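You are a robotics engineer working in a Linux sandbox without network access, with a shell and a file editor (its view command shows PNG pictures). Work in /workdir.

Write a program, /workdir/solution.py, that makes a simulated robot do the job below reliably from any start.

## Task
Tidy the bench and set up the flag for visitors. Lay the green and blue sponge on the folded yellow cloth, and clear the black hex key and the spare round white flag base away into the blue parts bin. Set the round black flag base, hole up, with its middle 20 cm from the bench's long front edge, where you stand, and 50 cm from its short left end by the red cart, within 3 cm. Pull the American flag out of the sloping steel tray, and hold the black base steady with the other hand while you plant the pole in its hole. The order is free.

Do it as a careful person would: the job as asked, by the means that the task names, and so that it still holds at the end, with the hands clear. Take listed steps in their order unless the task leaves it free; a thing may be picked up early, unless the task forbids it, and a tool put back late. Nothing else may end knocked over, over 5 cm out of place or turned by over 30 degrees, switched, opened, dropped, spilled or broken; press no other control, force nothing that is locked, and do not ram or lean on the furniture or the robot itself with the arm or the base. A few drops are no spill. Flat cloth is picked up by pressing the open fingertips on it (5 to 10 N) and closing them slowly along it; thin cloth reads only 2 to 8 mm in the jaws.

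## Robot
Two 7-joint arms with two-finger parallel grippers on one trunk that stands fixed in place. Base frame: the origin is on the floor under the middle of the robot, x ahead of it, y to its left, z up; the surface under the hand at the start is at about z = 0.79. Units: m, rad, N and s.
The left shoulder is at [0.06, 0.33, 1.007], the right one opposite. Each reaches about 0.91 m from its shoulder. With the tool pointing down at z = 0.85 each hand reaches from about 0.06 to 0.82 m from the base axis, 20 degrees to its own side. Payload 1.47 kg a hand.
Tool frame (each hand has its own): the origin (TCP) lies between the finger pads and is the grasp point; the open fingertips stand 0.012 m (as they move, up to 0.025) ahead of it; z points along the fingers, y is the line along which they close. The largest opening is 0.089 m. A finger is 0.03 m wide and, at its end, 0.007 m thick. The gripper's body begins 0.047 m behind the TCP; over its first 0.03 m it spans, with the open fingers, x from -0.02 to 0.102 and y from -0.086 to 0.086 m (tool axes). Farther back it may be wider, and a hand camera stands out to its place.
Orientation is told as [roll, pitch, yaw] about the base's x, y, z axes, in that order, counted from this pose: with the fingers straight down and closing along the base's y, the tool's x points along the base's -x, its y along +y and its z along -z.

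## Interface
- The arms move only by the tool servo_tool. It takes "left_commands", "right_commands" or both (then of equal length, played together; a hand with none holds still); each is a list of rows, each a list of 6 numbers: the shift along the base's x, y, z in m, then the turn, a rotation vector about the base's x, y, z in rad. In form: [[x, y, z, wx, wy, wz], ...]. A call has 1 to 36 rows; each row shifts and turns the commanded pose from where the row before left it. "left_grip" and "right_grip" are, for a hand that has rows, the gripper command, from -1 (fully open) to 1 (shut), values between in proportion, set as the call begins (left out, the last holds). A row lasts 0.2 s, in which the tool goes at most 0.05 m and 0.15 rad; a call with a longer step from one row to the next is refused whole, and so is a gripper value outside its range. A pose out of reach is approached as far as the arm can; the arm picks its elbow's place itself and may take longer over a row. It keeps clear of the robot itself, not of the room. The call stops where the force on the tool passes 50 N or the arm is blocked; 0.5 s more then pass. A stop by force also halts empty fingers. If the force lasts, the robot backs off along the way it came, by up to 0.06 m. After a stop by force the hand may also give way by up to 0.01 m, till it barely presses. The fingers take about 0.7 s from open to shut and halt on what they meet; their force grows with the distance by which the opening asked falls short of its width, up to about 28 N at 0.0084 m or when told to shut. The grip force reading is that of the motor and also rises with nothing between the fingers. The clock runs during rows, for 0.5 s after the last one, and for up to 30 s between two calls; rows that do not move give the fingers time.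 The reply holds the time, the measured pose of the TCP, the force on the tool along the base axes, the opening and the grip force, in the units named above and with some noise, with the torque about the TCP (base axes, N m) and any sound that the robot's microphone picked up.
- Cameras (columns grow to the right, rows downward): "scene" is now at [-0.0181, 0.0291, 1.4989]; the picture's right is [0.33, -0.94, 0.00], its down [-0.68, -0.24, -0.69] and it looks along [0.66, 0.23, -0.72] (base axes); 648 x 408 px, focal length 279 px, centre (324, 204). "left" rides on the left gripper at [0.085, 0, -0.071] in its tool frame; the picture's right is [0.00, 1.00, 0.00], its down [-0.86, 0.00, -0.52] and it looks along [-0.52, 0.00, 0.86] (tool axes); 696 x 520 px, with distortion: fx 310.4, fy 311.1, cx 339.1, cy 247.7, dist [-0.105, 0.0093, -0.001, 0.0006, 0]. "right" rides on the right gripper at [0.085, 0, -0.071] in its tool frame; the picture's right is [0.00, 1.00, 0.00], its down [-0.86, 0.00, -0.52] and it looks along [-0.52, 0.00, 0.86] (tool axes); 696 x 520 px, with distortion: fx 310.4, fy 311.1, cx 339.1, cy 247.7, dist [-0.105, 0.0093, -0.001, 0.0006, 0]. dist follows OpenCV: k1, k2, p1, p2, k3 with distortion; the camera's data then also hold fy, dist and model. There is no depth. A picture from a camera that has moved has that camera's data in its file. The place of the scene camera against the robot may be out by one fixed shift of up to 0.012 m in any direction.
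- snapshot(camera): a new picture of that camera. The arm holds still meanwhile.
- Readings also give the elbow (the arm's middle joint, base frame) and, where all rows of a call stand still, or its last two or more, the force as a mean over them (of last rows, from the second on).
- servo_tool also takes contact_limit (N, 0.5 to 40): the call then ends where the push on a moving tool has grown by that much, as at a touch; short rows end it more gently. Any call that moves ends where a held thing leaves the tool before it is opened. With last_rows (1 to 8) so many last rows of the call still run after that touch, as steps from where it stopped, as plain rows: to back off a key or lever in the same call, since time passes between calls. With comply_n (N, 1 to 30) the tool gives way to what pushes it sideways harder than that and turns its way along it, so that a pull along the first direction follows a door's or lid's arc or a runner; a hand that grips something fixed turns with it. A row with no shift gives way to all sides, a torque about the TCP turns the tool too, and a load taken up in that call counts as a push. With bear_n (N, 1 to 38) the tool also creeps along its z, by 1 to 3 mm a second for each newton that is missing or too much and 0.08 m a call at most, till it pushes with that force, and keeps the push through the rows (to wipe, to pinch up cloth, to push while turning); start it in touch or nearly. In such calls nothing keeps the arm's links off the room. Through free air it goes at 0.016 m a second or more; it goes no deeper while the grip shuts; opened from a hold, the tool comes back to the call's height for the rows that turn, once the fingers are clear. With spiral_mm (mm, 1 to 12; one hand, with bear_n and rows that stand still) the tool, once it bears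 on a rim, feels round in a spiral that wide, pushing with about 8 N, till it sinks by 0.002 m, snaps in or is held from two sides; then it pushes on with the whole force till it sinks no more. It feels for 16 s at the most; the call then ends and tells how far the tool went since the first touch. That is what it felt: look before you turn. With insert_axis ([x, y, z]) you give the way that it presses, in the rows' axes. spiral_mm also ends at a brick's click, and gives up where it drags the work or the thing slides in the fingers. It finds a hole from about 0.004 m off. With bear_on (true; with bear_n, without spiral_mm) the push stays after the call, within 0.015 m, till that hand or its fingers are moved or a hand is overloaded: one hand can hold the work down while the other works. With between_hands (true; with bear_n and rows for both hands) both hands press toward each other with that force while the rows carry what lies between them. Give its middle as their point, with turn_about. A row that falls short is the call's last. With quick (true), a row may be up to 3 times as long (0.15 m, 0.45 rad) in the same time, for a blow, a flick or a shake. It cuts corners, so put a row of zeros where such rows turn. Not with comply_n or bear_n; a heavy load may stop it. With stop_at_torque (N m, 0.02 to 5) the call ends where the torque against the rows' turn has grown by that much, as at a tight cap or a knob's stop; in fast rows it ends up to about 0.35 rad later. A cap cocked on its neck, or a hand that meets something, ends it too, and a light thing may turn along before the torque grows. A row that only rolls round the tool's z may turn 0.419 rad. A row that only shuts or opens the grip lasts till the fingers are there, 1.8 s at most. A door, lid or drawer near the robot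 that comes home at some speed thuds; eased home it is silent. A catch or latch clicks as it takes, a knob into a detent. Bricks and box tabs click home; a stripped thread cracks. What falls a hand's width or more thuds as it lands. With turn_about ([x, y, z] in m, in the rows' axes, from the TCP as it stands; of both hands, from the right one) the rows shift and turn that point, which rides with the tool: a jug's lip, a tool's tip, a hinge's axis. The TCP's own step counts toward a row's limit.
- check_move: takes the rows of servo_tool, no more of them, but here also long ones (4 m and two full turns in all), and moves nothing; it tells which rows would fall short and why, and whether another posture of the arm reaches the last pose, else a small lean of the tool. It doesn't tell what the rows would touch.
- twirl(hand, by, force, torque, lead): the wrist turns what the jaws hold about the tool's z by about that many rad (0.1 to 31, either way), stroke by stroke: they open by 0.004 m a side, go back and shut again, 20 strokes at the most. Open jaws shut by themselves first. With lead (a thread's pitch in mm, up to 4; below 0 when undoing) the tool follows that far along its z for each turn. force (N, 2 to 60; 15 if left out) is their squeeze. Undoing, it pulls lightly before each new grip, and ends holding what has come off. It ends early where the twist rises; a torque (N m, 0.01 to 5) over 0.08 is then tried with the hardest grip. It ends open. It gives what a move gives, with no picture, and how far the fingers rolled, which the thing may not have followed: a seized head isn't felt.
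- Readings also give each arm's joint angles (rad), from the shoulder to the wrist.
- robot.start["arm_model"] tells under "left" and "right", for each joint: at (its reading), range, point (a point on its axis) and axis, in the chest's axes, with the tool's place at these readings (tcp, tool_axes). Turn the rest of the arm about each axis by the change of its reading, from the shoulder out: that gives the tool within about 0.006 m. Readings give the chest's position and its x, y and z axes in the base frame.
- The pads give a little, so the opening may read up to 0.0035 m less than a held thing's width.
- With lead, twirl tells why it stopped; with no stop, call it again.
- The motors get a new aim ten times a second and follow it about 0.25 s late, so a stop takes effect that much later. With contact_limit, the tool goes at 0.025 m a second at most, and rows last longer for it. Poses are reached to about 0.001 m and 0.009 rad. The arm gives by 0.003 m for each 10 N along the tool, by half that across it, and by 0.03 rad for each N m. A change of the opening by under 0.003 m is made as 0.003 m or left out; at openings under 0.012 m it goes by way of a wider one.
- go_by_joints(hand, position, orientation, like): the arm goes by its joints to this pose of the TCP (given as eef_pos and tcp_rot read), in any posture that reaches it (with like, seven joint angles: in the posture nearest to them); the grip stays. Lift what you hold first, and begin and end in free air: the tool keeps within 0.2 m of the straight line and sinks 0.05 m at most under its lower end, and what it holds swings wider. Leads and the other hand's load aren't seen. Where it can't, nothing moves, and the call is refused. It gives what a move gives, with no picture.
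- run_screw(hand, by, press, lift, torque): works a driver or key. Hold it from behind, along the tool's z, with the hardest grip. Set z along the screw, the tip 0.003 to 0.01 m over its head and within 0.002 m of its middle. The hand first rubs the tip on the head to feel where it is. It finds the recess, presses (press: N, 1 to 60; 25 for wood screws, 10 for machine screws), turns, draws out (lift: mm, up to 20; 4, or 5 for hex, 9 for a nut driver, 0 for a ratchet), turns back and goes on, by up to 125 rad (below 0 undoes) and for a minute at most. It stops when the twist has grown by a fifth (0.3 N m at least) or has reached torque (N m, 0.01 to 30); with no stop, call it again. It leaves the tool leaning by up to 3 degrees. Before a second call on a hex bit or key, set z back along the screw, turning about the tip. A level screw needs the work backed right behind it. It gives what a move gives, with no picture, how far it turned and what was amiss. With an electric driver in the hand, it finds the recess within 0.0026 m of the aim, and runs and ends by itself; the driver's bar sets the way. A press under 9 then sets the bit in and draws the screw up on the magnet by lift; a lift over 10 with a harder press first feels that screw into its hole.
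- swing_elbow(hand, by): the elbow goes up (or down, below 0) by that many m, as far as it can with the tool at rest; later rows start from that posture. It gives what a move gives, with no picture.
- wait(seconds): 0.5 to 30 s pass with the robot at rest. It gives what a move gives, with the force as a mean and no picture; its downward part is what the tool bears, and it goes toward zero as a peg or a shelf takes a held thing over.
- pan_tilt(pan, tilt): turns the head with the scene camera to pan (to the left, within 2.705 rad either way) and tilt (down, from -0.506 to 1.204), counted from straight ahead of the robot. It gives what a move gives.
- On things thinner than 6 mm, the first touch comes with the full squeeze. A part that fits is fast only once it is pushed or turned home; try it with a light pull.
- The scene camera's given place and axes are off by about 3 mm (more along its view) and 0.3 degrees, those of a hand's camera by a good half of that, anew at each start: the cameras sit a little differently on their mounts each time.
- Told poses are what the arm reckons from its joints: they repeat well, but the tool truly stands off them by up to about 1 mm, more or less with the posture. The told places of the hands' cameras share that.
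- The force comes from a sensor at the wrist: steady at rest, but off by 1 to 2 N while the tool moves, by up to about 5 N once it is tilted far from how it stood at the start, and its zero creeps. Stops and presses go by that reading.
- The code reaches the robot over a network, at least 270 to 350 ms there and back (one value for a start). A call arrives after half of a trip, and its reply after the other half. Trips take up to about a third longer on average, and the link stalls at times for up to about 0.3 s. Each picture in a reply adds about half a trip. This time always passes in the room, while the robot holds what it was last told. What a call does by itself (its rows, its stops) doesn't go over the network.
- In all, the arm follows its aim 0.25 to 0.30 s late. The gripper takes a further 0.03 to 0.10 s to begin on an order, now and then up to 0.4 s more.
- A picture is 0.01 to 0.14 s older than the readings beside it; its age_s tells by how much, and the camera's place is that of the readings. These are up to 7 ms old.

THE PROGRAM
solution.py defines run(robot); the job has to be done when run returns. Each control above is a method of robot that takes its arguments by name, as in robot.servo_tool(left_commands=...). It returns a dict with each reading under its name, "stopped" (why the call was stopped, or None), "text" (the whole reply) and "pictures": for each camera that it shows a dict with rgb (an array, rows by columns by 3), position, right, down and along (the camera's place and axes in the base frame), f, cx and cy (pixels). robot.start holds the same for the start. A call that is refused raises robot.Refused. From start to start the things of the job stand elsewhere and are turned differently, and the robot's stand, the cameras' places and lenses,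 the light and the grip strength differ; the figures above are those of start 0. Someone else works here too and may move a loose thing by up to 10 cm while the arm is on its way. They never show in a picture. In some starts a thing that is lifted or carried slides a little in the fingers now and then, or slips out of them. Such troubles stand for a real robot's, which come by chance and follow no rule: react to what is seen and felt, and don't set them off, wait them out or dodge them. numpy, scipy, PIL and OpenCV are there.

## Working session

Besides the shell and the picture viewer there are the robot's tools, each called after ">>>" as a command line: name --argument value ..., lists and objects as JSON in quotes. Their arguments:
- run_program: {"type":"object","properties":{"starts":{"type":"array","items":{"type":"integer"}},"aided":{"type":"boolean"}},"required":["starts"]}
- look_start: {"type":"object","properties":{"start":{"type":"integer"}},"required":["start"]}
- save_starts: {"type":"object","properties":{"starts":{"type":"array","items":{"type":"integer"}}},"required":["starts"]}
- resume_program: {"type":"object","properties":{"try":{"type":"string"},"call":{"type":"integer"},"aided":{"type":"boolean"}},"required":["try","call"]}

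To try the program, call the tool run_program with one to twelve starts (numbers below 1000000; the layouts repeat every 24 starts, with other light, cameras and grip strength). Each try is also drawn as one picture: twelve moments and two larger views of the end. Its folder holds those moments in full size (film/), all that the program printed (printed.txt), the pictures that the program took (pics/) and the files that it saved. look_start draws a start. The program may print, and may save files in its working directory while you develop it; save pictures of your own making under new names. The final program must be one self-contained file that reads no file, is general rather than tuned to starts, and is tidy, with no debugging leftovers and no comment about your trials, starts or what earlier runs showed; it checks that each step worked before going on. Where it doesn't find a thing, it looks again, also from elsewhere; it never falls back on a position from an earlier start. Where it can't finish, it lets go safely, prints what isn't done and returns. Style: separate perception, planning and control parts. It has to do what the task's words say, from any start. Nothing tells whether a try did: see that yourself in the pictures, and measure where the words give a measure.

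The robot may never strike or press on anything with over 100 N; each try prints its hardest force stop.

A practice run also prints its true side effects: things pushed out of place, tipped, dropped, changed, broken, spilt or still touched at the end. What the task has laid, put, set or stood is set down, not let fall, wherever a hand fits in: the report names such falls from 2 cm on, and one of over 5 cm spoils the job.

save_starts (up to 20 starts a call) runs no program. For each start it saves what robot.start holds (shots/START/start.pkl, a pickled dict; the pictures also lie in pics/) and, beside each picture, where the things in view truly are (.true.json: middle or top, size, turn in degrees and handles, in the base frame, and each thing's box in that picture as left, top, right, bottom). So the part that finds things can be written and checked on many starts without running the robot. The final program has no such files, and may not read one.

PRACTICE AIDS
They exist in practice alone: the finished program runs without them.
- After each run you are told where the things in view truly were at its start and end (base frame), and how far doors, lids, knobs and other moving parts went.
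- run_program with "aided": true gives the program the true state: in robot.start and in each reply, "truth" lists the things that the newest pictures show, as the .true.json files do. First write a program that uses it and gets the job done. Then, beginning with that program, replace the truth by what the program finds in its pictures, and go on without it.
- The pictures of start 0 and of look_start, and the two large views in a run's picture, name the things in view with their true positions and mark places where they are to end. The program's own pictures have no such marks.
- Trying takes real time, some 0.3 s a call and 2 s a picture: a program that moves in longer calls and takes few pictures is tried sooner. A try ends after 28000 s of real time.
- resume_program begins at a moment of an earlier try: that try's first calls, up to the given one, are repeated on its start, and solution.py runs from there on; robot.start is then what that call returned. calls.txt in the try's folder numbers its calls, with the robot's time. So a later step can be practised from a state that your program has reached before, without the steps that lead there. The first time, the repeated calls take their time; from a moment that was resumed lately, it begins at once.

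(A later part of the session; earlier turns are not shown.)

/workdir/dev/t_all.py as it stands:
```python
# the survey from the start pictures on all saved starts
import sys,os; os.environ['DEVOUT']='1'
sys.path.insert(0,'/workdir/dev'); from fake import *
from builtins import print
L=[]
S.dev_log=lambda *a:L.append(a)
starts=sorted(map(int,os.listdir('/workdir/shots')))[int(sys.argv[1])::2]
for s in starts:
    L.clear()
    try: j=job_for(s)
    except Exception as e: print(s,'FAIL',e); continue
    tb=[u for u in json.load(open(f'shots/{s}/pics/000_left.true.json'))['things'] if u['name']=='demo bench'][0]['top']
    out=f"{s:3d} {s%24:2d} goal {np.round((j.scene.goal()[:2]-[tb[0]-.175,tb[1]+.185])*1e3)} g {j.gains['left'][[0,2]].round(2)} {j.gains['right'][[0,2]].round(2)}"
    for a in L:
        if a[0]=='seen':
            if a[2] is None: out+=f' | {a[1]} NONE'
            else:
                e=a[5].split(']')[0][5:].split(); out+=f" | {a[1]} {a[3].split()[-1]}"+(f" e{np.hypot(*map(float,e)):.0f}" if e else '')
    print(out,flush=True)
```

```bash
cd /workdir && sed -i "s/^starts=.*/starts=[s for s in sorted(map(int,os.listdir('\/workdir\/shots'))) if len(sys.argv)<3 or s%24>=12][int(sys.argv[1])::2]/" dev/t_all.py && (python3 dev/t_all.py 0 n > /tmp/a0.txt & python3 dev/t_all.py 1 n > /tmp/a1.txt; wait); cat /tmp/a0.txt /tmp/a1.txt | sort -k2,2n -k1,1n | sed -E 's/goal \[[^]]*\] g \[[^]]*\] \[[^]]*\]//' | cut -c1-200
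```

```text
 12 12  | bin 0.98 e2 | cloth 0.95 e5 | block 0.85 | scale 0.74 | sponge 0.96 e1 | white 1.00 e2 | black 0.84 e1 | key 0.98 e4
 36 12  | bin 0.97 e3 | cloth 0.96 e6 | block 0.84 | scale 0.86 | sponge 0.96 e2 | white 1.00 e4 | black 0.97 e2 | key 0.99 e6
 60 12  | bin 0.96 e3 | cloth 0.96 e5 | block 0.84 | scale 0.78 | sponge 0.95 e0 | white 1.00 e3 | black 0.88 e2 | key 0.96 e3
 84 12  | bin 0.98 e1 | cloth 0.95 e3 | block 0.84 | scale 0.72 | sponge 0.94 e2 | white 1.00 e1 | black 0.91 e1 | key 0.96 e3
 13 13  | bin 0.95 e4 | cloth 0.94 e4 | block 0.83 | scale 0.90 | sponge 0.96 e6 | white 1.00 e5 | black 0.99 e5 | key 1.00 e5
 37 13  | bin 0.96 e3 | cloth 0.94 e5 | block 0.79 | scale 0.91 | sponge 0.96 e1 | white 1.00 e5 | black 0.94 e5 | key 0.95 e5
 61 13  | bin 0.95 e4 | cloth 0.95 e1 | block 0.84 | scale 0.90 | sponge 0.95 e3 | white 1.00 e4 | black 0.94 e3 | key 1.00 e2
 85 13  | bin 0.96 e2 | cloth 0.96 e5 | block 0.85 | scale 0.90 | sponge 0.95 e2 | white 1.00 e3 | black 0.95 e1 | key 1.00 e1
 14 14  | bin 0.97 e2 | cloth 0.96 e7 | block 0.84 | scale 0.90 | sponge 0.96 e0 | white 1.00 e6 | black 0.98 e4 | key 0.97 e4
 38 14  | bin 0.97 e3 | cloth 0.96 e6 | block 0.86 | scale 0.91 | sponge 0.96 e4 | white 1.00 e3 | black 0.98 e6 | key 0.97 e5
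 62 14  | bin 0.98 e3 | cloth 0.96 e5 | block 0.58 | scale 0.91 | sponge 0.96 e4 | white 1.00 e4 | black 0.92 e3 | key 0.99 e3
 86 14  | bin 0.97 e2 | cloth 0.96 e5 | block 0.83 | scale 0.91 | sponge 0.95 e3 | white 1.00 e3 | black 0.90 e1 | key 1.00 e2
110 14  | bin 0.97 e1 | cloth 0.96 e6 | block 0.66 | scale 0.90 | sponge 0.96 e2 | white 1.00 e3 | black 0.96 e4 | key 1.00 e6
134 14  | bin 0.97 e2 | cloth 0.97 e4 | block 0.86 | scale 0.90 | sponge 0.96 e3 | white 1.00 e2 | black 1.00 e2 | key 1.00 e2
158 14  | bin 0.97 e1 | cloth 0.96 e3 | block 0.73 | scale 0.90 | sponge 0.96 e3 | white 1.00 e1 | black 1.00 e1 | key 0.99 e2
182 14  | bin 0.97 e3 | cloth 0.96 e3 | block 0.84 | scale 0.89 | sponge 0.94 e4 | white 1.00 e1 | black 0.98 e2 | key 1.00 e2
206 14  | bin 0.95 e2 | cloth 0.96 e4 | block 0.72 | scale 0.85 | sponge 0.96 e3 | white 1.00 e2 | black 1.00 e5 | key 0.95 e4
230 14  | bin 0.97 e2 | cloth 0.96 e4 | block 0.49 | scale 0.89 | sponge 0.96 e3 | white 1.00 e1 | black 1.00 e2 | key 1.00 e3
 15 15  | bin 0.94 e6 | cloth 0.94 e0 | block 0.73 | scale 0.91 | sponge 0.91 e3 | white 1.00 e2 | black 0.90 e1 | key 0.93 e2
 39 15  | bin 0.95 e4 | cloth 0.97 e7 | block 0.84 | scale 0.91 | sponge 0.94 e3 | white 1.00 e2 | black 0.96 e2 | key 1.00 e4
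 63 15  | bin 0.95 e3 | cloth 0.95 e5 | block 0.90 | scale 0.90 | sponge 0.94 e2 | white 1.00 e2 | black 1.00 e8 | key 1.00 e2
 87 15  | bin 0.94 e3 | cloth 0.95 e5 | block 0.76 | scale 0.90 | sponge 0.94 e2 | white 1.00 e1 | black 0.90 e3 | key 1.00 e3
 16 16  | bin 0.96 e4 | cloth 0.96 e8 | block 0.67 | scale 0.91 | sponge 0.96 e3 | white 1.00 e2 | black 0.86 e2 | key 1.00 e7
 40 16  | bin 0.97 e1 | cloth 0.96 e2 | block 0.51 | scale 0.91 | sponge 0.96 e3 | white 1.00 e4 | black 1.00 e1 | key 1.00 e2
 64 16  | bin 0.97 e2 | cloth 0.95 e2 | block 0.82 | scale 0.89 | sponge 0.96 e5 | white 1.00 e2 | black 0.98 e2 | key 0.99 e2
 88 16  | bin 0.96 e2 | cloth 0.96 e5 | block 0.66 | scale 0.91 | sponge 0.95 e3 | white 1.00 e4 | black 0.97 e3 | key 1.00 e3
 17 17  | bin 0.93 e10 | cloth 0.92 e5 | block 0.65 | scale 0.81 | sponge 0.92 e7 | white 0.97 e6 | black 0.95 e4 | key NONE
 41 17  | bin 0.93 e3 | cloth 0.93 e3 | block 0.59 | scale 0.92 | sponge 0.92 e3 | white 1.00 e2 | black 0.91 e1 | key 1.00 e1
 65 17  | bin 0.93 e7 | cloth 0.93 e2 | block 0.55 | scale 0.90 | sponge 0.92 e6 | white 1.00 e1 | black 0.93 e4 | key 1.00 e2
 89 17  | bin 0.94 e4 | cloth 0.93 e2 | block 0.56 | scale 0.74 | sponge 0.93 e2 | white 1.00 e3 | black 0.95 e3 | key 0.97 e5
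 18 18  | bin 0.95 e1 | cloth 0.93 e5 | block 0.85 | scale 0.90 | sponge 0.97 e6 | white 0.86 e7 | black 0.98 e3 | key 1.00 e3
 42 18  | bin 0.95 e2 | cloth 0.94 e4 | block 0.58 | scale 0.91 | sponge 0.96 e3 | white NONE | black 0.99 e3 | key 1.00 e2
 66 18  | bin 0.95 e1 | cloth 0.93 e5 | block 0.84 | scale 0.90 | sponge 0.96 e2 | white 1.00 e3 | black 0.89 e2 | key 0.99 e4
 90 18  | bin 0.95 e4 | cloth 0.94 e4 | block 0.65 | scale 0.90 | sponge 0.97 e3 | white 1.00 e1 | black 0.98 e4 | key 1.00 e3
 19 19  | bin 0.96 e3 | cloth 0.93 e5 | block 0.65 | scale 0.90 | sponge 0.98 e3 | white 1.00 e0 | black 1.00 e1 | key 1.00 e6
 43 19  | bin 0.96 e4 | cloth 0.92 e0 | block 0.64 | scale 0.90 | sponge 0.97 e7 | white 1.00 e3 | black 0.98 e2 | key 0.92 e4
 67 19  | bin 0.96 e2 | cloth 0.93 e2 | block 0.65 | scale 0.91 | sponge 0.98 e2 | white 1.00 e3 | black 0.93 e6 | key 1.00 e3
 91 19  | bin 0.96 e5 | cloth 0.93 e2 | block 0.50 | scale 0.90 | sponge 0.97 e5 | white 1.00 e3 | black 0.78 e1 | key 1.00 e2
 20 20  | bin 0.96 e2 | cloth 0.95 e6 | block 0.66 | scale 0.74 | sponge 0.96 e1 | white 0.84 e6 | black 0.96 e1 | key 1.00 e1
 44 20  | bin 0.95 e5 | cloth 0.94 e7 | block 0.62 | scale 0.91 | sponge 0.96 e1 | white 1.00 e2 | black 0.83 e5 | key 1.00 e2
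 68 20  | bin 0.95 e5 | cloth 0.95 e10 | block 0.76 | scale 0.92 | sponge 0.97 e5 | white 0.99 e4 | black 0.82 e7 | key 1.00 e2
 92 20  | bin 0.94 e3 | cloth 0.94 e7 | block 0.51 | scale 0.91 | sponge 0.97 e1 | white 0.84 e3 | black 0.90 e5 | key 1.00 e4
 21 21  | bin 0.94 e3 | cloth 0.95 e6 | block 0.61 | scale 0.89 | sponge 0.97 e2 | white 0.89 e5 | black 0.69 e2 | key 0.99 e1
 45 21  | bin 0.94 e1 | cloth 0.95 e3 | block NONE | scale 0.91 | sponge 0.97 e2 | white 0.94 e3 | black 0.93 e2 | key 0.99 e4
 69 21  | bin 0.94 e4 | cloth 0.92 e4 | block 0.58 | scale 0.92 | sponge 0.96 e2 | white 0.85 e8 | black 0.82 e6 | key 0.95 e3
 93 21  | bin 0.94 e3 | cloth 0.96 e5 | block 0.85 | scale 0.90 | sponge 0.96 e3 | white 1.00 e1 | black 0.98 e0 | key 0.98 e3
 22 22  | bin 0.96 e5 | cloth 0.96 e8 | block 0.67 | scale 0.86 | sponge 0.97 e7 | white 1.00 e7 | black 0.93 e6 | key 1.00 e8
 46 22  | bin 0.94 e4 | cloth 0.96 e6 | block 0.71 | scale 0.81 | sponge 0.96 e5 | white 0.97 e5 | black 0.82 e3 | key 0.97 e2
 70 22  | bin 0.96 e3 | cloth 0.96 e7 | block 0.67 | scale 0.89 | sponge 0.97 e5 | white 1.00 e3 | black 1.00 e7 | key 1.00 e7
 23 23  | bin 0.95 e5 | cloth 0.94 e3 | block 0.80 | scale 0.90 | sponge 0.96 e4 | white 0.99 e1 | black 0.98 e3 | key 1.00 e2
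 47 23  | bin 0.95 e2 | cloth 0.93 e7 | block 0.72 | scale 0.90 | sponge 0.96 e3 | white 1.00 e0 | black 0.86 e2 | key 1.00 e1
 71 23  | bin 0.95 e4 | cloth 0.94 e7 | block 0.83 | scale 0.87 | sponge 0.98 e4 | white 1.00 e3 | black 0.95 e4 | key 1.00 e6
```

```bash
cd /workdir; wc -l src/*; cat src/p1_shapes.py
```

```text
   241 src/p1_shapes.py
   788 src/p2_perception.py
   666 src/p3_planning.py
   152 src/p4_control.py
   875 src/p5_job.py
  2722 total
"""Tidy the bench and plant the flag with a two-armed robot.

The parts, in order: shapes (sizes of the things, the furniture and the hands), perception
(pictures to places), planning (places to arm postures and paths), control (guarded moves)
and the job itself. Lengths are in m, angles in rad, forces in N, all in the base frame.
"""
import copy
import heapq
import itertools
from contextlib import suppress
from dataclasses import dataclass, field, replace

import cv2
import numpy as np
from numpy.lib.stride_tricks import sliding_window_view
from scipy.spatial import ConvexHull
from scipy.spatial.transform import Rotation

# ======================================================================================
# Shapes
# ======================================================================================

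BENCH_Z = 0.79
BENCH_DEPTH, BENCH_LENGTH = 0.76, 1.38
EDGE_TRIM = np.array([0.005, -0.009])
BENCH_COLOUR = np.array([1.04, 1.0, 0.88])
GOAL_ON_BENCH = (0.20, -0.50) + EDGE_TRIM

SPONGE = (0.089, 0.060, 0.032)
CLOTH = (0.123, 0.123, 0.018)
BIN = (0.150, 0.100, 0.065)
BLOCK = (0.055, 0.075, 0.027)
SCALE = (0.215, 0.165, 0.022)
PIN_HEIGHT = 0.105
KEY_LONG, KEY_SHORT, KEY_THICK = 0.0925, 0.0335, 0.005
DISC_RADIUS, DISC_THICK = 0.036, 0.005
BOSS_RADIUS, BOSS_HEIGHT, BOSS_TAPER = 0.009, 0.032, 0.3
HOLE_DEPTH = 0.025
POLE_LENGTH, POLE_BARE, POLE_RADIUS = 0.278, 0.151, 0.0025
POLE_GRIP = 0.10
FULL_OPENING = 0.089
CAMERA_AT = np.array([0.085, 0.0, -0.071])

UP = np.array([0.0, 0.0, 1.0])
TOOL_DOWN = np.diag([-1.0, 1.0, -1.0])
SIDES = ("left", "right")
HOMES = {"sponge": "cloth", "key": "bin", "white": "bin", "black": None}
THIN = ("key", "flag")
SUPPORTS = {"cloth": (CLOTH[2],), "bin": (0.004, 0.014, 0.024)}


def unit(v):
    v = np.asarray(v, float)
    return v / np.linalg.norm(v, axis=-1, keepdims=True)


def turn(vector):
    return Rotation.from_rotvec(vector).as_matrix()


def turn_between(start, end):
    """Rotation vector that takes the axes `start` to the axes `end`."""
    return Rotation.from_matrix(end @ np.swapaxes(start, -1, -2)).as_rotvec()


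def align(a, b):
    """Shortest rotation that takes the direction a to the direction b."""
    axis = np.cross(a, b)
    size = np.linalg.norm(axis)
    return turn(axis / size * np.arctan2(size, a @ b)) if size > 1e-9 else np.eye(3)


def heading(angle):
    return np.array([np.cos(angle), np.sin(angle), 0.0])


def wrap(angle, period=2 * np.pi):
    return (angle + period / 2) % period - period / 2


def tool_axes(yaw, pitch=0.0, roll=0.0):
    """Fingers down, the camera behind them along the heading yaw; pitch swings them ahead."""
    return turn(UP * yaw) @ turn([0, -pitch, 0]) @ turn([roll, 0, 0]) @ TOOL_DOWN


def box(xs, ys, zs):
    return np.array(list(itertools.product(xs, ys, zs)), float)


def block(size):
    return box((-size[0] / 2, size[0] / 2), (-size[1] / 2, size[1] / 2), (0, size[2]))


def ring(radius, z, count=12):
    a = np.arange(count) * 2 * np.pi / count
    return np.c_[radius * np.cos(a), radius * np.sin(a), np.full(count, z)]


def half_spaces(points):
    return np.unique(ConvexHull(points).equations.round(5), axis=0)


@dataclass
class Place:
    """Where a thing lies: the point under its middle, its turn, and how well it was seen."""
    point: np.ndarray
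    yaw: float = 0.0
    quality: float = 1.0
    form: object = None

    def to_base(self, local):
        return np.asarray(local, float) @ turn(UP * self.yaw).T + self.point

    def to_local(self, points):
        return (np.asarray(points, float) - self.point) @ turn(UP * self.yaw)

    def distance(self, other):
        return float(np.linalg.norm((self.point - other.point)[:2]))


@dataclass
class Pole:
    """The flag's pole: its bare end, the direction from there to the flag, and the side to which that flies."""
    tip: np.ndarray
    axis: np.ndarray
    fly: np.ndarray

    @classmethod
    def lying(cls, place):
        """The pole level, with the spot at which it is gripped over a place."""
        return cls(place.to_base((-POLE_GRIP, 0, POLE_RADIUS)), heading(place.yaw), heading(place.yaw + np.pi / 2))

    def at(self, distance):
        return self.tip + np.multiply.outer(distance, self.axis)

    def out_of(self, point, axes):
        """The pole, given in a tool's frame, in the base frame."""
        return Pole(axes @ self.tip + point, axes @ self.axis, axes @ self.fly)

    def into(self, point, axes):
        return Pole((self.tip - point) @ axes, self.axis @ axes, self.fly @ axes)

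    def spheres(self):
        along = np.linspace(0.004, POLE_LENGTH, 24)
        return np.c_[self.at(along), np.where(along > POLE_BARE, 0.012, 0.004)]

    def parts(self):
        """The convex parts of the pole and of the room that its cloth may take."""
        hem = [self.at(height) + 0.12 * turn(self.axis * a) @ self.fly
               for height in (0.09, 0.2) for a in (-0.65, 0, 0.65)]
        cores = self.at(np.array([0, POLE_LENGTH])), np.vstack([self.at(np.array([POLE_BARE, POLE_LENGTH])), hem])
        return [(core[:, None] + box(*[(-0.004, 0.004)] * 3)).reshape(-1, 3) for core in cores]


# Convex parts in each thing's own frame. The bin's low front wall is at its +x end.
BIN_WALLS = [box((-0.075, 0.075), (0.045, 0.050), (0, BIN[2])),
             box((-0.075, 0.075), (-0.050, -0.045), (0, BIN[2])),
             box((-0.075, -0.061), (-0.050, 0.050), (0, BIN[2])),
             box((0.069, 0.075), (-0.050, 0.050), (0, 0.035))]
BASE_PARTS = [np.vstack([ring(DISC_RADIUS, 0), ring(DISC_RADIUS, DISC_THICK + 0.002)]),
              np.vstack([ring(0.013, DISC_THICK, 8), ring(BOSS_RADIUS, BOSS_HEIGHT, 8)])]
PARTS = {"sponge": [block(SPONGE)], "cloth": [block(CLOTH)], "bin": BIN_WALLS,
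         "white": BASE_PARTS, "black": BASE_PARTS, "scale": [block(SCALE)],
         "block": [block(BLOCK), box((0.006, 0.028), (-0.036, 0.036), (0, PIN_HEIGHT))]}

# Fixed furniture in the bench's frame: the origin is its front left corner, x runs from
# the front edge to the back and y to the left, so the top lies at negative y.
TRAY = [np.vstack([box((0.440, 0.78), (-0.285,), (0, 0.205)),
                   box((0.440, 0.78), (0.135,), (0, 0.095))]),
        np.array([(x, y, z + dz) for dz in (0, 0.038) for x, y, z in (
            (0.441, -0.27, 0.143), (0.443, -0.317, 0.156), (0.487, -0.375, 0.171),
            (0.71, -0.44, 0.190), (0.78, -0.39, 0.176), (0.78, -0.27, 0.143))])]
SURROUNDS = [box((0.527, 0.541), (-0.19, -0.162), (0, 0.23)),
             box((0.56, 0.574), (-0.125, -0.035), (0, 0.215)),
             box((0.46, 0.474), (0.048, 0.125), (0, 0.167)),
             box((0.35, 0.85), (0.0, 0.45), (0, 0.06)),
             box((0.35, 0.78), (-1.20, -0.88), (0, 0.13)),
             box((0.22, 0.78), (-1.45, -1.17), (0, 0.33))]
TRAY_HEIGHT = 0.18
OVER_TRAY = box((0.43, 0.58), (-0.33, -0.08), (0.14, 0.46))
LOW_OVER_BENCH = box((0.0, 0.6), (-0.9, 0.0), (0.0, 0.21))
TRAY_TOP_CORNER, TRAY_NORMAL, TRAY_FLY = (0.48, -0.275, 0.155), (0.0, 0.259, 0.966), (0.8, 0.6, 0.0)

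# The robot's own stand and head, in the base frame.
TRUNK = [box((-0.15, 0.17), (-0.45, 0.45), (0.0, 0.76)), box((-0.10, 0.06), (-0.07, 0.11), (0.7, 1.58)),
         box((-0.01, 0.13), (0.26, 0.40), (0.7, 0.88)), box((-0.01, 0.13), (-0.40, -0.26), (0.7, 0.88))]


def parts_of(name, place, margin=0.0):
    """The convex parts of a thing where it lies, each widened by the margin."""
    if name == "sponge":
        parts = [block(place.form)]
    elif name == "key":
        half, thick = KEY_LONG / 2, KEY_THICK / 2
        parts = [box((-half, half), (-thick, thick), (0, KEY_THICK)),
                 box((half - thick, half + thick), (0, place.form * KEY_SHORT), (0, KEY_THICK))]
    else:
        parts = PARTS[name]
    if margin:
        parts = [(part[:, None] + ring(margin, 0, 4)).reshape(-1, 3) for part in parts]
    return [place.to_base(part) for part in parts]


def fingertip(opening):
    """How far the fingertips stand ahead of the TCP."""
    return float(np.interp(opening, (0, 0.022, 0.044, 0.067, 0.089),
                           (0.0245, 0.0252, 0.0235, 0.0194, 0.0123)))


def finger_spheres(opening):
    tip, half = fingertip(opening), opening / 2
    spheres = []
    for s in (-1, 1):
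        spheres += [(x, s * (half + 0.003), tip - 0.004, 0.004) for x in (-0.011, 0, 0.011)]
        spheres += [(x, s * (half + 0.006), tip - back, 0.007)
                    for x in (-0.008, 0.008) for back in (0.015, 0.030)]
    return np.array(spheres)


def palm_spheres(opening):
    """Links, body, camera and flange of a hand, as rows of x, y, z and radius."""
    tip = fingertip(opening)
    joint = np.array([opening / 2 + 0.009, tip - 0.044])
    knuckle = np.array([np.interp(opening, (0, 0.044, 0.089), (0.045, 0.064, 0.078)),
                        tip - np.interp(opening, (0, 0.044, 0.089), (0.064, 0.071, 0.077))])
    links = [joint + t * (knuckle - joint) for t in (0, 0.33, 0.67, 1)]
    spheres = [(0, s * y, z, 0.009) for s in (-1, 1) for y, z in links]
    spheres += [(x, y, -0.058, 0.012) for x in (-0.009, 0.019) for y in np.linspace(-0.04, 0.04, 5)]
    spheres += [(0.004, y, -0.078, 0.029) for y in (-0.026, 0, 0.026)]
    spheres += [(0.001, y, z, r) for y in (-0.014, 0.014) for z, r in ((-0.105, 0.035), (-0.135, 0.038))]
    spheres += [(0, 0, -0.175, 0.044), (0, 0.046, -0.162, 0.013), (0, -0.046, -0.162, 0.013),
                (-0.042, 0, -0.091, 0.018), (-0.042, 0, -0.108, 0.018),
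                (0.055, 0, -0.107, 0.009), (0.091, 0, -0.080, 0.019)]
    return np.array(spheres)


def carry(spheres, point, axes):
    """Spheres given in a tool's frame, in the base frame."""
    return np.c_[spheres[:, :3] @ axes.T + point, spheres[:, 3]]
```

```bash
cd /workdir; sed -n 1,420p src/p3_planning.py
```

```text
# ======================================================================================
# Planning
# ======================================================================================

FULL_STRETCH, FULL_FOLD = 0.722, 2.92
DRAG = 0.07
ALL_ROUND = np.arange(12) * np.pi / 6


class Arm:
    """Kinematics of one arm, for many postures at once."""

    def __init__(self, start, side):
        model = start["arm_model"][side]
        chest, axes = np.array(start["chest position"]), np.array(start["chest axes"])
        self.side = side
        self.rest = np.array(model["at"])
        self.low, self.high = np.array(model["range"]).T
        self.points = np.array(model["point"]) @ axes + chest
        self.axes = unit(np.array(model["axis"]) @ axes)
        self.cross = np.cross(np.eye(3), self.axes[:, None, :])
        self.tcp = np.array(model["tcp"]) @ axes + chest
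        self.tool = Rotation.from_matrix((np.array(model["tool_axes"]) @ axes).T).as_matrix()
        self.shoulder, upper, elbow, wrist = self.points[1:5]
        forearm = self.axes[4] * np.sign(self.axes[4] @ (elbow - wrist))
        flange = self.tcp + self.tool[:, 2] * ((wrist - self.tcp) @ self.tool[:, 2])
        hull = [(1, (self.shoulder + upper) / 2, 0.115), (2, upper, 0.08), (2, elbow, 0.115)]
        hull += [(3, wrist + forearm * d, r) for d, r in
                 ((0.30, 0.10), (0.24, 0.07), (0.18, 0.06), (0.12, 0.065), (0.06, 0.08))]
        hull += [(4, wrist, 0.088), (5, (wrist + flange) / 2 + self.tool[:, 2] * 0.02, 0.062),
                 (5, flange, 0.055), (5, flange + self.tool[:, 2] * 0.04, 0.047)]
        self.hull_links, self.hull_points, self.hull_radii = (np.array(part) for part in zip(*hull))

    def links(self, q):
        rotation, shift = np.tile(np.eye(3), (len(q), 1, 1)), np.zeros((len(q), 3))
        rotations, shifts = [], []
        for i, k in enumerate(self.cross):
            angle = (q[:, i] - self.rest[i])[:, None, None]
            joint = np.eye(3) + np.sin(angle) * k + (1 - np.cos(angle)) * (k @ k)
            shift = shift + np.einsum("nij,nj->ni", rotation, self.points[i] - joint @ self.points[i])
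            rotation = rotation @ joint
            rotations.append(rotation)
            shifts.append(shift)
        return np.stack(rotations, 1), np.stack(shifts, 1)

    def pose(self, q):
        rotations, shifts = self.links(np.atleast_2d(q))
        return rotations[:, 6] @ self.tcp + shifts[:, 6], rotations[:, 6] @ self.tool

    def jacobian(self, q):
        rotations, shifts = self.links(q)
        point = rotations[:, 6] @ self.tcp + shifts[:, 6]
        axes = np.einsum("nkij,kj->nki", rotations, self.axes)
        pivots = np.einsum("nkij,kj->nki", rotations, self.points) + shifts
        columns = np.concatenate([np.cross(axes, point[:, None] - pivots), axes], 2)
        return point, rotations[:, 6] @ self.tool, columns.transpose(0, 2, 1)

    def spheres(self, q):
        rotations, shifts = self.links(np.atleast_2d(q))
        centres = np.einsum("nkij,kj->nki", rotations[:, self.hull_links], self.hull_points)
        centres += shifts[:, self.hull_links]
        return np.concatenate([centres, np.broadcast_to(self.hull_radii[:, None], (*centres.shape[:2], 1))], 2)

    def solve(self, points, axes, seeds, steps=12, free_roll=False):
        """Postures near the seeds that reach the poses, and which of them do."""
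        q = np.array(seeds, float)
        for _ in range(steps):
            point, rotation, jacobian = self.jacobian(q)
            error = np.c_[points - point, turn_between(rotation, axes)]
            damped = jacobian @ jacobian.transpose(0, 2, 1) + 2e-4 * np.eye(6)
            change = np.einsum("nji,nj->ni", jacobian, np.linalg.solve(damped, error[..., None])[..., 0])
            q += change * np.minimum(1, 0.35 / (np.abs(change).max(1, keepdims=True) + 1e-9))
            q[:, :6] = np.clip(q[:, :6], self.low[:6], self.high[:6])
        if free_roll:
            q[:, 6] = wrap(q[:, 6])
        inside = (np.minimum(q - self.low, self.high - q).min(1) > 0.06) & (q[:, 3] < FULL_FOLD)
        return q, inside & (np.linalg.norm(error, axis=1) < 0.001)

    def seeds(self, points, axes, swivel):
        """Elbow-up postures that point toward the poses, the elbow swung aside by swivel."""
        to = points - self.shoulder
        q = np.tile([0.0, 0.2, -swivel, 1.5, 0.0, 1.1, 0.0], (len(points), 1))
        q[:, 0] = np.arctan2(to[:, 1], to[:, 0]) * self.axes[0, 2] + 0.7 * swivel
        _, rotation, jacobian = self.jacobian(q)
        tilt = np.array([align(a, b) for a, b in zip(rotation[:, :, 2], axes[:, :, 2])])
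        roll = np.einsum("ni,ni->n", turn_between(tilt @ rotation, axes),
                         np.einsum("nij,nj->ni", tilt, jacobian[:, 3:, 6]))
        q[:, 6] = roll
        return q

    def stretch(self, points, axes):
        """How far from the shoulder the wrist would be at these poses."""
        return np.linalg.norm(points - 0.247 * axes[..., 2] - self.shoulder, axis=-1)

    def strain(self, q):
        """Cost of postures near a joint's end, near a singularity or with the elbow swung far."""
        room = np.minimum(q - self.low, self.high - q)
        agility = np.linalg.svd(self.jacobian(q)[2], compute_uv=False)[:, -1]
        return (4 * np.maximum(0.35 - room, 0).sum(1) + 30 * np.maximum(0.07 - agility, 0)
                + 0.15 * np.abs(q[:, 2]) + 0.04 * np.abs(q[:, 4]) + 0.02 * np.abs(q[:, 6]))


class Room:
    """Obstacles: convex solids, as their half spaces, and spheres."""

    def __init__(self, solids, spheres):
        most = max(len(planes) for planes in solids)
        self.planes = np.array([np.resize(planes, (most, 4)) for planes in solids], np.float32)
        self.spheres = np.reshape(spheres, (-1, 4)).astype(np.float32)

    def gaps(self, spheres):
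        """For each set of spheres, the least gap to any obstacle."""
        gaps = []
        for chunk in np.array_split(spheres.astype(np.float32), 1 + len(spheres) // 100):
            centres = chunk[..., :3].reshape(-1, 3)
            heights = centres @ self.planes[..., :3].reshape(-1, 3).T + self.planes[..., 3].ravel()
            nearest = heights.reshape(len(centres), len(self.planes), -1).max(2).min(1)
            if len(self.spheres):
                squares = ((centres ** 2).sum(1)[:, None] + (self.spheres[:, :3] ** 2).sum(1)
                           - 2 * centres @ self.spheres[:, :3].T)
                nearest = np.minimum(nearest, (np.sqrt(np.abs(squares)) - self.spheres[:, 3]).min(1))
            gaps.append((nearest.reshape(chunk.shape[:2]) - chunk[..., 3]).min(1))
        return np.concatenate(gaps)

    def blocks(self, eyes, target):
        """Which lines of sight to the target an obstacle cuts."""
        along = np.linspace(0.1, 0.9, 25)[None, :, None]
        line = eyes[:, None] + along * (target - eyes[:, None])
        return self.gaps(np.concatenate([line, np.full((*line.shape[:2], 1), 0.004)], 2)) < 0


@dataclass
class Hand:
    """How a hand is set: its opening, and the spheres of what it holds in the tool's frame."""
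    opening: float
    load: np.ndarray = field(default_factory=lambda: np.zeros((0, 4)))

    def spheres(self, points, axes):
        """The palm's spheres, the fingers' and the load's, at many poses."""
        def placed(local):
            centres = np.einsum("nij,kj->nki", axes, local[:, :3]) + points[:, None]
            return np.concatenate([centres, np.broadcast_to(local[:, 3:], (*centres.shape[:2], 1))], 2)
        return placed(palm_spheres(self.opening)), placed(np.vstack([finger_spheres(self.opening), self.load]))

    def gaps(self, room, points, axes, working=False):
        """Least gap at each pose. At work, the fingers and the load may be down on the bench."""
        palm, ends = self.spheres(points, axes)
        everything = np.concatenate([palm, ends], 1)
        low = palm if working else everything
        return np.minimum(room.gaps(everything), (low[..., 2] - low[..., 3]).min(1) - BENCH_Z)


def whole_arm(arm, hand, joints, point, axes):
    """The spheres of an arm with its hand and load."""
    palm, ends = hand.spheres(point[None], axes[None])
    return np.vstack([arm.spheres(joints)[0], palm[0], ends[0]])


@dataclass
class Stance:
    """A working pose of a hand, the way back from it, and the posture at the end of that way."""
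    point: np.ndarray
    axes: np.ndarray
    back: np.ndarray
    cost: float = 0.0
    target: object = None
    working_joints: np.ndarray = None
    joints: np.ndarray = None

    def is_like(self, other):
        return np.abs(self.axes - other.axes).max() < 0.12 and np.abs(self.point - other.point).max() < 0.012


def crowding(gaps, wanted):
    return 3 * (np.maximum(wanted - gaps, 0) / wanted) ** 2


def settle(arm, hand, room, options, thorough=False, near=None, keep=90):
    """The options that the arm can take without touching anything, the best first.
    With a posture `near`, those count as better that the joints reach from there by a short way."""
    if not options:
        return []
    points, axes, backs, costs = (np.array([getattr(o, k) for o in options]) for k in ("point", "axes", "back", "cost"))
    gaps = np.min([hand.gaps(room, points + t * backs, axes, True) for t in (0, 0.15, 0.3, 0.5, 0.75)], 0)
    gaps = np.minimum(gaps, hand.gaps(room, points + backs, axes) - 0.005)
    stretch = arm.stretch(points, axes)
    costs = costs + crowding(gaps, 0.02)
    usable = np.flatnonzero((gaps > 0.001) & (stretch < FULL_STRETCH))
    usable = usable[np.argsort((costs + 25 * np.maximum(stretch - 0.68, 0))[usable])]
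    stances = []
    for first in range(0, min(len(usable), 4 * keep), keep):
        batch = usable[first:first + keep]
        seeds = [arm.seeds(points[batch], axes[batch], swivel) for swivel in (0.0, 0.7, -0.7, 1.4)]
        if near is not None:
            seeds += [np.tile(near + twist * np.array([0, 0, 0, 0, 1, 0, -1]), (len(batch), 1)) for twist in (0, -1, 1)]
        index = np.tile(batch, len(seeds))
        working, good = arm.solve(points[index], axes[index], np.vstack(seeds), 25, free_roll=True)
        index, working = index[good], working[good]
        if not len(index):
            continue
        middle, good = arm.solve(points[index] + backs[index] / 2, axes[index], working, 8)
        above, also = arm.solve(points[index] + backs[index], axes[index], middle, 8)
        link_gaps = np.min([room.gaps(arm.spheres(q)[:, 1:]) for q in (working, middle, above)], 0)
        total = costs[index] + np.maximum(arm.strain(working), arm.strain(above)) + crowding(link_gaps, 0.03)
        if near is not None:
            total += 0.7 * np.abs(above - near).max(1)
        for k in np.flatnonzero(good & also & (link_gaps > 0)):
            stances.append(replace(options[index[k]], cost=total[k], working_joints=working[k], joints=above[k]))
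        if stances and not thorough and min(s.cost for s in stances) < costs[batch].max() + 0.5:
            break
    return sorted(stances, key=lambda stance: stance.cost)


def distinct(stances):
    """The first of each group of stances that are much alike."""
    kept = []
    for stance in stances:
        if not any(stance.is_like(other) for other in kept):
            kept.append(stance)
    return kept


def parking_joints(arm):
    """A posture in which the hand waits high up, out to its own side."""
    outward = np.sign(arm.shoulder[1])
    points = np.array([arm.shoulder + (0.27, 0.24 * outward, 0.15)])
    axes = tool_axes(np.pi + 0.7 * outward)[None]
    return arm.solve(points, axes, arm.seeds(points, axes, 0.0), 30, free_roll=True)[0][0]


def posture_gaps(arm, hand, room, q):
    links = arm.spheres(q)[:, 1:]
    link_gaps = np.minimum(room.gaps(links), (links[..., 2] - links[..., 3]).min(1) - BENCH_Z)
    return np.minimum(link_gaps + 0.01, hand.gaps(room, *arm.pose(q)))


def find_path(arm, hand, room, start, goal, passed):
    """Postures from start to goal between which the joints may run straight; None if there are none.
    Postures that the arm has passed may serve again."""

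    def free(a, b, gap_a, gap_b, margin):
        count = 3 + int(np.abs(b - a).max() / 0.025)
        q = np.linspace(a, b, count)
        points = arm.pose(q)[0]
        run = np.r_[0, np.cumsum(np.linalg.norm(np.diff(points, axis=0), axis=1))]
        wanted = np.minimum(margin, np.minimum(gap_a - 0.003 + 0.1 * run, gap_b - 0.003 + 0.1 * run[::-1]))
        return bool(np.all(posture_gaps(arm, hand, room, q) >= wanted))

    def waypoints(scatter):
        blends = np.linspace(start, goal, 5)
        if scatter:
            blends = np.repeat(blends, 3, 0) + np.random.default_rng(0).normal(0, scatter, (15, 7))
        points, axes = arm.pose(blends)
        inward = unit((arm.shoulder - points) * (1, 1, 0))
        shifts = list(itertools.product((0.0, 0.07, 0.16, 0.3), (0.0, 0.1, 0.22)))
        targets = np.vstack([points + UP * rise + inward * pull for rise, pull in shifts])
        q, good = arm.solve(targets, np.tile(axes, (len(shifts), 1, 1)), np.tile(blends, (len(shifts), 1)), 20)
        return q[good]

    def search(nodes, margin):
        nodes = np.vstack([start, goal, nodes])
        gaps = posture_gaps(arm, hand, room, nodes)
        usable = [i for i in range(1, len(nodes)) if i == 1 or gaps[i] > margin]
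        weights = np.array([1, 1, 0.5, 0.8, 0.3, 0.4, 0.2])
        spans = np.linalg.norm((nodes[:, None] - nodes[None]) * weights, axis=2) + 0.3
        queue = [(spans[0, i] + spans[i, 1] * (i != 1), spans[0, i], i, (0,)) for i in usable]
        heapq.heapify(queue)
        reached = {0}
        for _ in range(600):
            while queue and queue[0][2] in reached:
                heapq.heappop(queue)
            if not queue:
                break
            _, length, i, trail = heapq.heappop(queue)
            if not free(nodes[trail[-1]], nodes[i], gaps[trail[-1]], gaps[i], margin):
                continue
            if i == 1:
                return [nodes[k] for k in trail + (1,)]
            reached.add(i)
            for k in usable:
                if k not in reached:
                    cost = length + spans[i, k]
                    heapq.heappush(queue, (cost + spans[k, 1] * (k != 1), cost, k, trail + (i,)))
        return None

    if free(start, goal, *posture_gaps(arm, hand, room, np.array([start, goal])), 0.035):
        return [start, goal]
    for scatter, margin in ((0, 0.035), (0, 0.02), (0.35, 0.015)):
        path = search(np.vstack([waypoints(scatter), *passed]), margin)
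        if path:
            return path
    return None


def split_path(arm, path):
    """The same path in hops along which the tool keeps near a straight line."""
    hops = []
    for a, b in zip(path, path[1:]):
        points = arm.pose(np.linspace(a, b, 15))[0]
        stray = np.linalg.norm(points - np.linspace(points[0], points[-1], 15), axis=1).max()
        if stray > 0.12 or points[:, 2].min() < points[[0, -1], 2].min() - 0.03:
            hops += split_path(arm, [a, (a + b) / 2, b])
        else:
            hops.append(b)
    return hops


def cheapest_way(costs, first, is_last):
    """The cheapest chain of neighbouring cells through a grid of costs; None if there is none."""
    open_cells = {cell: cost for cell, cost in np.ndenumerate(costs) if np.isfinite(cost) and cell != first}
    queue = [(0.0, (first,))]
    while queue:
        total, trail = heapq.heappop(queue)
        if len(trail) > 1 and is_last(trail[-1]):
            return trail[1:]
        for cell in itertools.product(*((i - 1, i, i + 1) for i in trail[-1])):
            if cell in open_cells:
                length = sum(a != b for a, b in zip(cell, trail[-1])) ** 0.5
                heapq.heappush(queue, (total + open_cells.pop(cell) + length, trail + (cell,)))
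    return None


def low_route(arm, hand, room, bench, start, setting, floor):
    """Points and axes that take a load from the start to over a setting, round or over what stands between,
    close above the bench and away from its edges. At the height `floor` the load would rest on the bench."""
    (point, axes), cell, middle = start, 0.015, 7
    run, spin = (setting.point - point) * (1, 1, 0), turn_between(axes, setting.axes)
    shares = np.linspace(0, 1, 2 + int(max(np.linalg.norm(run) / cell, np.linalg.norm(spin) / 0.1)))
    asides, rises = np.arange(-middle, middle + 1) * cell, np.arange(2, 10) * cell
    points = (np.r_[point[:2], floor] + shares[:, None, None, None] * run
              + asides[:, None, None] * np.cross(UP, unit(run + 1e-9)) + rises[:, None] * UP)
    turned = np.broadcast_to((turn(shares[:, None] * spin) @ axes)[:, None, None], (*points.shape, 3))
    gaps = hand.gaps(room, points.reshape(-1, 3), turned.reshape(-1, 3, 3), True).reshape(points.shape[:3])
    stretch = arm.stretch(points, turned)
    costs = (20 * rises + 2 * np.abs(asides[:, None]) + crowding(gaps, 0.025) + 3 * ~on_top(bench, points, 0.05)
             + 40 * np.maximum(stretch - 0.69, 0))
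    tight = gaps < np.minimum(0.008, 0.15 * np.linalg.norm(points - point, axis=-1) - 0.002)
    costs[tight | (stretch > FULL_STRETCH)] = np.inf
    first = (0, middle, max(int(round((point[2] - floor - rises[0]) / cell)), -1))
    cells = cheapest_way(costs, first, lambda c: c[:2] == (len(shares) - 1, middle)
                         and points[c][2] > setting.point[2] + 0.025)
    return cells and (np.array([points[c] for c in cells]), np.array([turned[c] for c in cells]))


def can_follow(arm, room, joints, points, axes):
    """Whether the arm, from a posture, can take its tool through these poses with its links in the clear."""
    postures = [joints]
    for point, turned in zip(points, axes):
        (posture,), (good,) = arm.solve(point[None], turned[None], postures[-1][None], 6)
        if not good:
            return False
        postures.append(posture)
    dev_log("route ends at", postures[-1].round(2))  #DEV
    return room.gaps(arm.spheres(np.array(postures))[:, 1:]).min() > 0


def way_up(hand, room, point, axes, height):
    """The shift that raises a hand by a height, slanting where something is over or beside it."""
    ways = height * (UP + np.vstack([np.zeros(3), ring(0.7, 0, 8)]))
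    gaps = np.min([hand.gaps(room, point + t * ways, np.tile(axes, (len(ways), 1, 1)), True) - 0.01 * t
                   for t in (0.2, 0.4, 0.7, 1)], 0)
    return ways[np.argmax(np.minimum(gaps, 0.003))]


def pinch(spot, floor, yaw, pitch, roll, width, opening):
    """The pose that shuts the fingertips on `spot`, their lowest corner at the height `floor`."""
    axes = tool_axes(yaw, pitch, roll)
    corners = np.vstack([box((-0.015, 0.015), (-w / 2 - 0.006, w / 2 + 0.006), (fingertip(w),))
                         for w in (width, opening)])
    anchor = axes @ (0.007 * np.clip(pitch / 0.3, -1, 1), 0, fingertip(width) - 0.005)
    return np.r_[spot[:2] - anchor[:2], floor - (corners @ axes.T)[:, 2].min()], axes


def ways_back(axes, rise):
    """Straight up, or at some cost slanting away as the hand leans; for one that leans far, also nearly level."""
    lean = -axes[:, 2] * (1, 1, 0)
    ways = [(UP * rise, 0.0), ((UP + 1.3 * lean) * rise, 0.1), ((0.4 * UP + 1.3 * lean) * rise, 0.4)]
    return ways[:1 + np.searchsorted((0.15, 0.6), np.linalg.norm(lean))]


def pinch_options(spots, floor, yaws, pitches, rolls, width, opening):
    """Stances for each spot (with its cost) and each way of holding the hand; the first pitch is best."""
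    options = []
    for (spot, cost), yaw, pitch, roll in itertools.product(spots, yaws, np.radians(pitches), np.radians(rolls)):
        point, axes = pinch(spot, floor, yaw, pitch, roll, width, opening)
        cost += 1.2 * abs(abs(pitch) - np.radians(abs(pitches[0]))) + 0.5 * max(-pitch, 0) + 5 * abs(roll)
        options += [Stance(point, axes, back, cost + extra) for back, extra in ways_back(axes, 0.11)]
    return options


@dataclass
class Jaws:
    """The openings with which a thing is met, squeezed and let go, and the most that it reads when held."""
    meet: float
    squeeze: float
    release: float
    widest: float


def jaws_for(name, place=None):
    if name == "sponge":
        width = place.form[1]
        return Jaws(width + 0.024, 0.55 * width, width + 0.016, width + 0.005)
    return Jaws(0.026, 0.0, 0.018, 0.009) if name in THIN else Jaws(0.05, 0.0, 0.04, 0.03)


def grasp_options(name, place):
    """The stances in which a thing can be taken. The costly ones serve far off and under the tray."""
    z, opening = place.point[2], jaws_for(name, place).meet
    both_ways = place.yaw + np.array([0, np.pi])
    if name == "sponge":
        length, width, height = place.form
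        spots = [(place.to_base((s * length, 0, 0)), 2.5 * abs(s)) for s in (0, -0.17, 0.17)]
        return pinch_options(spots, z + max(0.003, height - 0.03), both_ways,
                             (0, 15, 30, 42, -15, -30, -42, -52), (0, -9, 9, -18, 18), width - 0.01, opening)
    if name == "key":
        spots = [(place.to_base((s, 0, 0)), 20 * abs(s - 0.008)) for s in (0.008, -0.006, 0.02, -0.02, -0.033)]
        short_arm = [(place.to_base((KEY_LONG / 2, place.form * 0.022, 0)), 1.5)]
        steep = (32, 42, -32, -42, -52, -62)
        return (pinch_options(spots, z + 0.001, both_ways, (22, 0, -22, *steep), (0,), KEY_THICK, opening)
```

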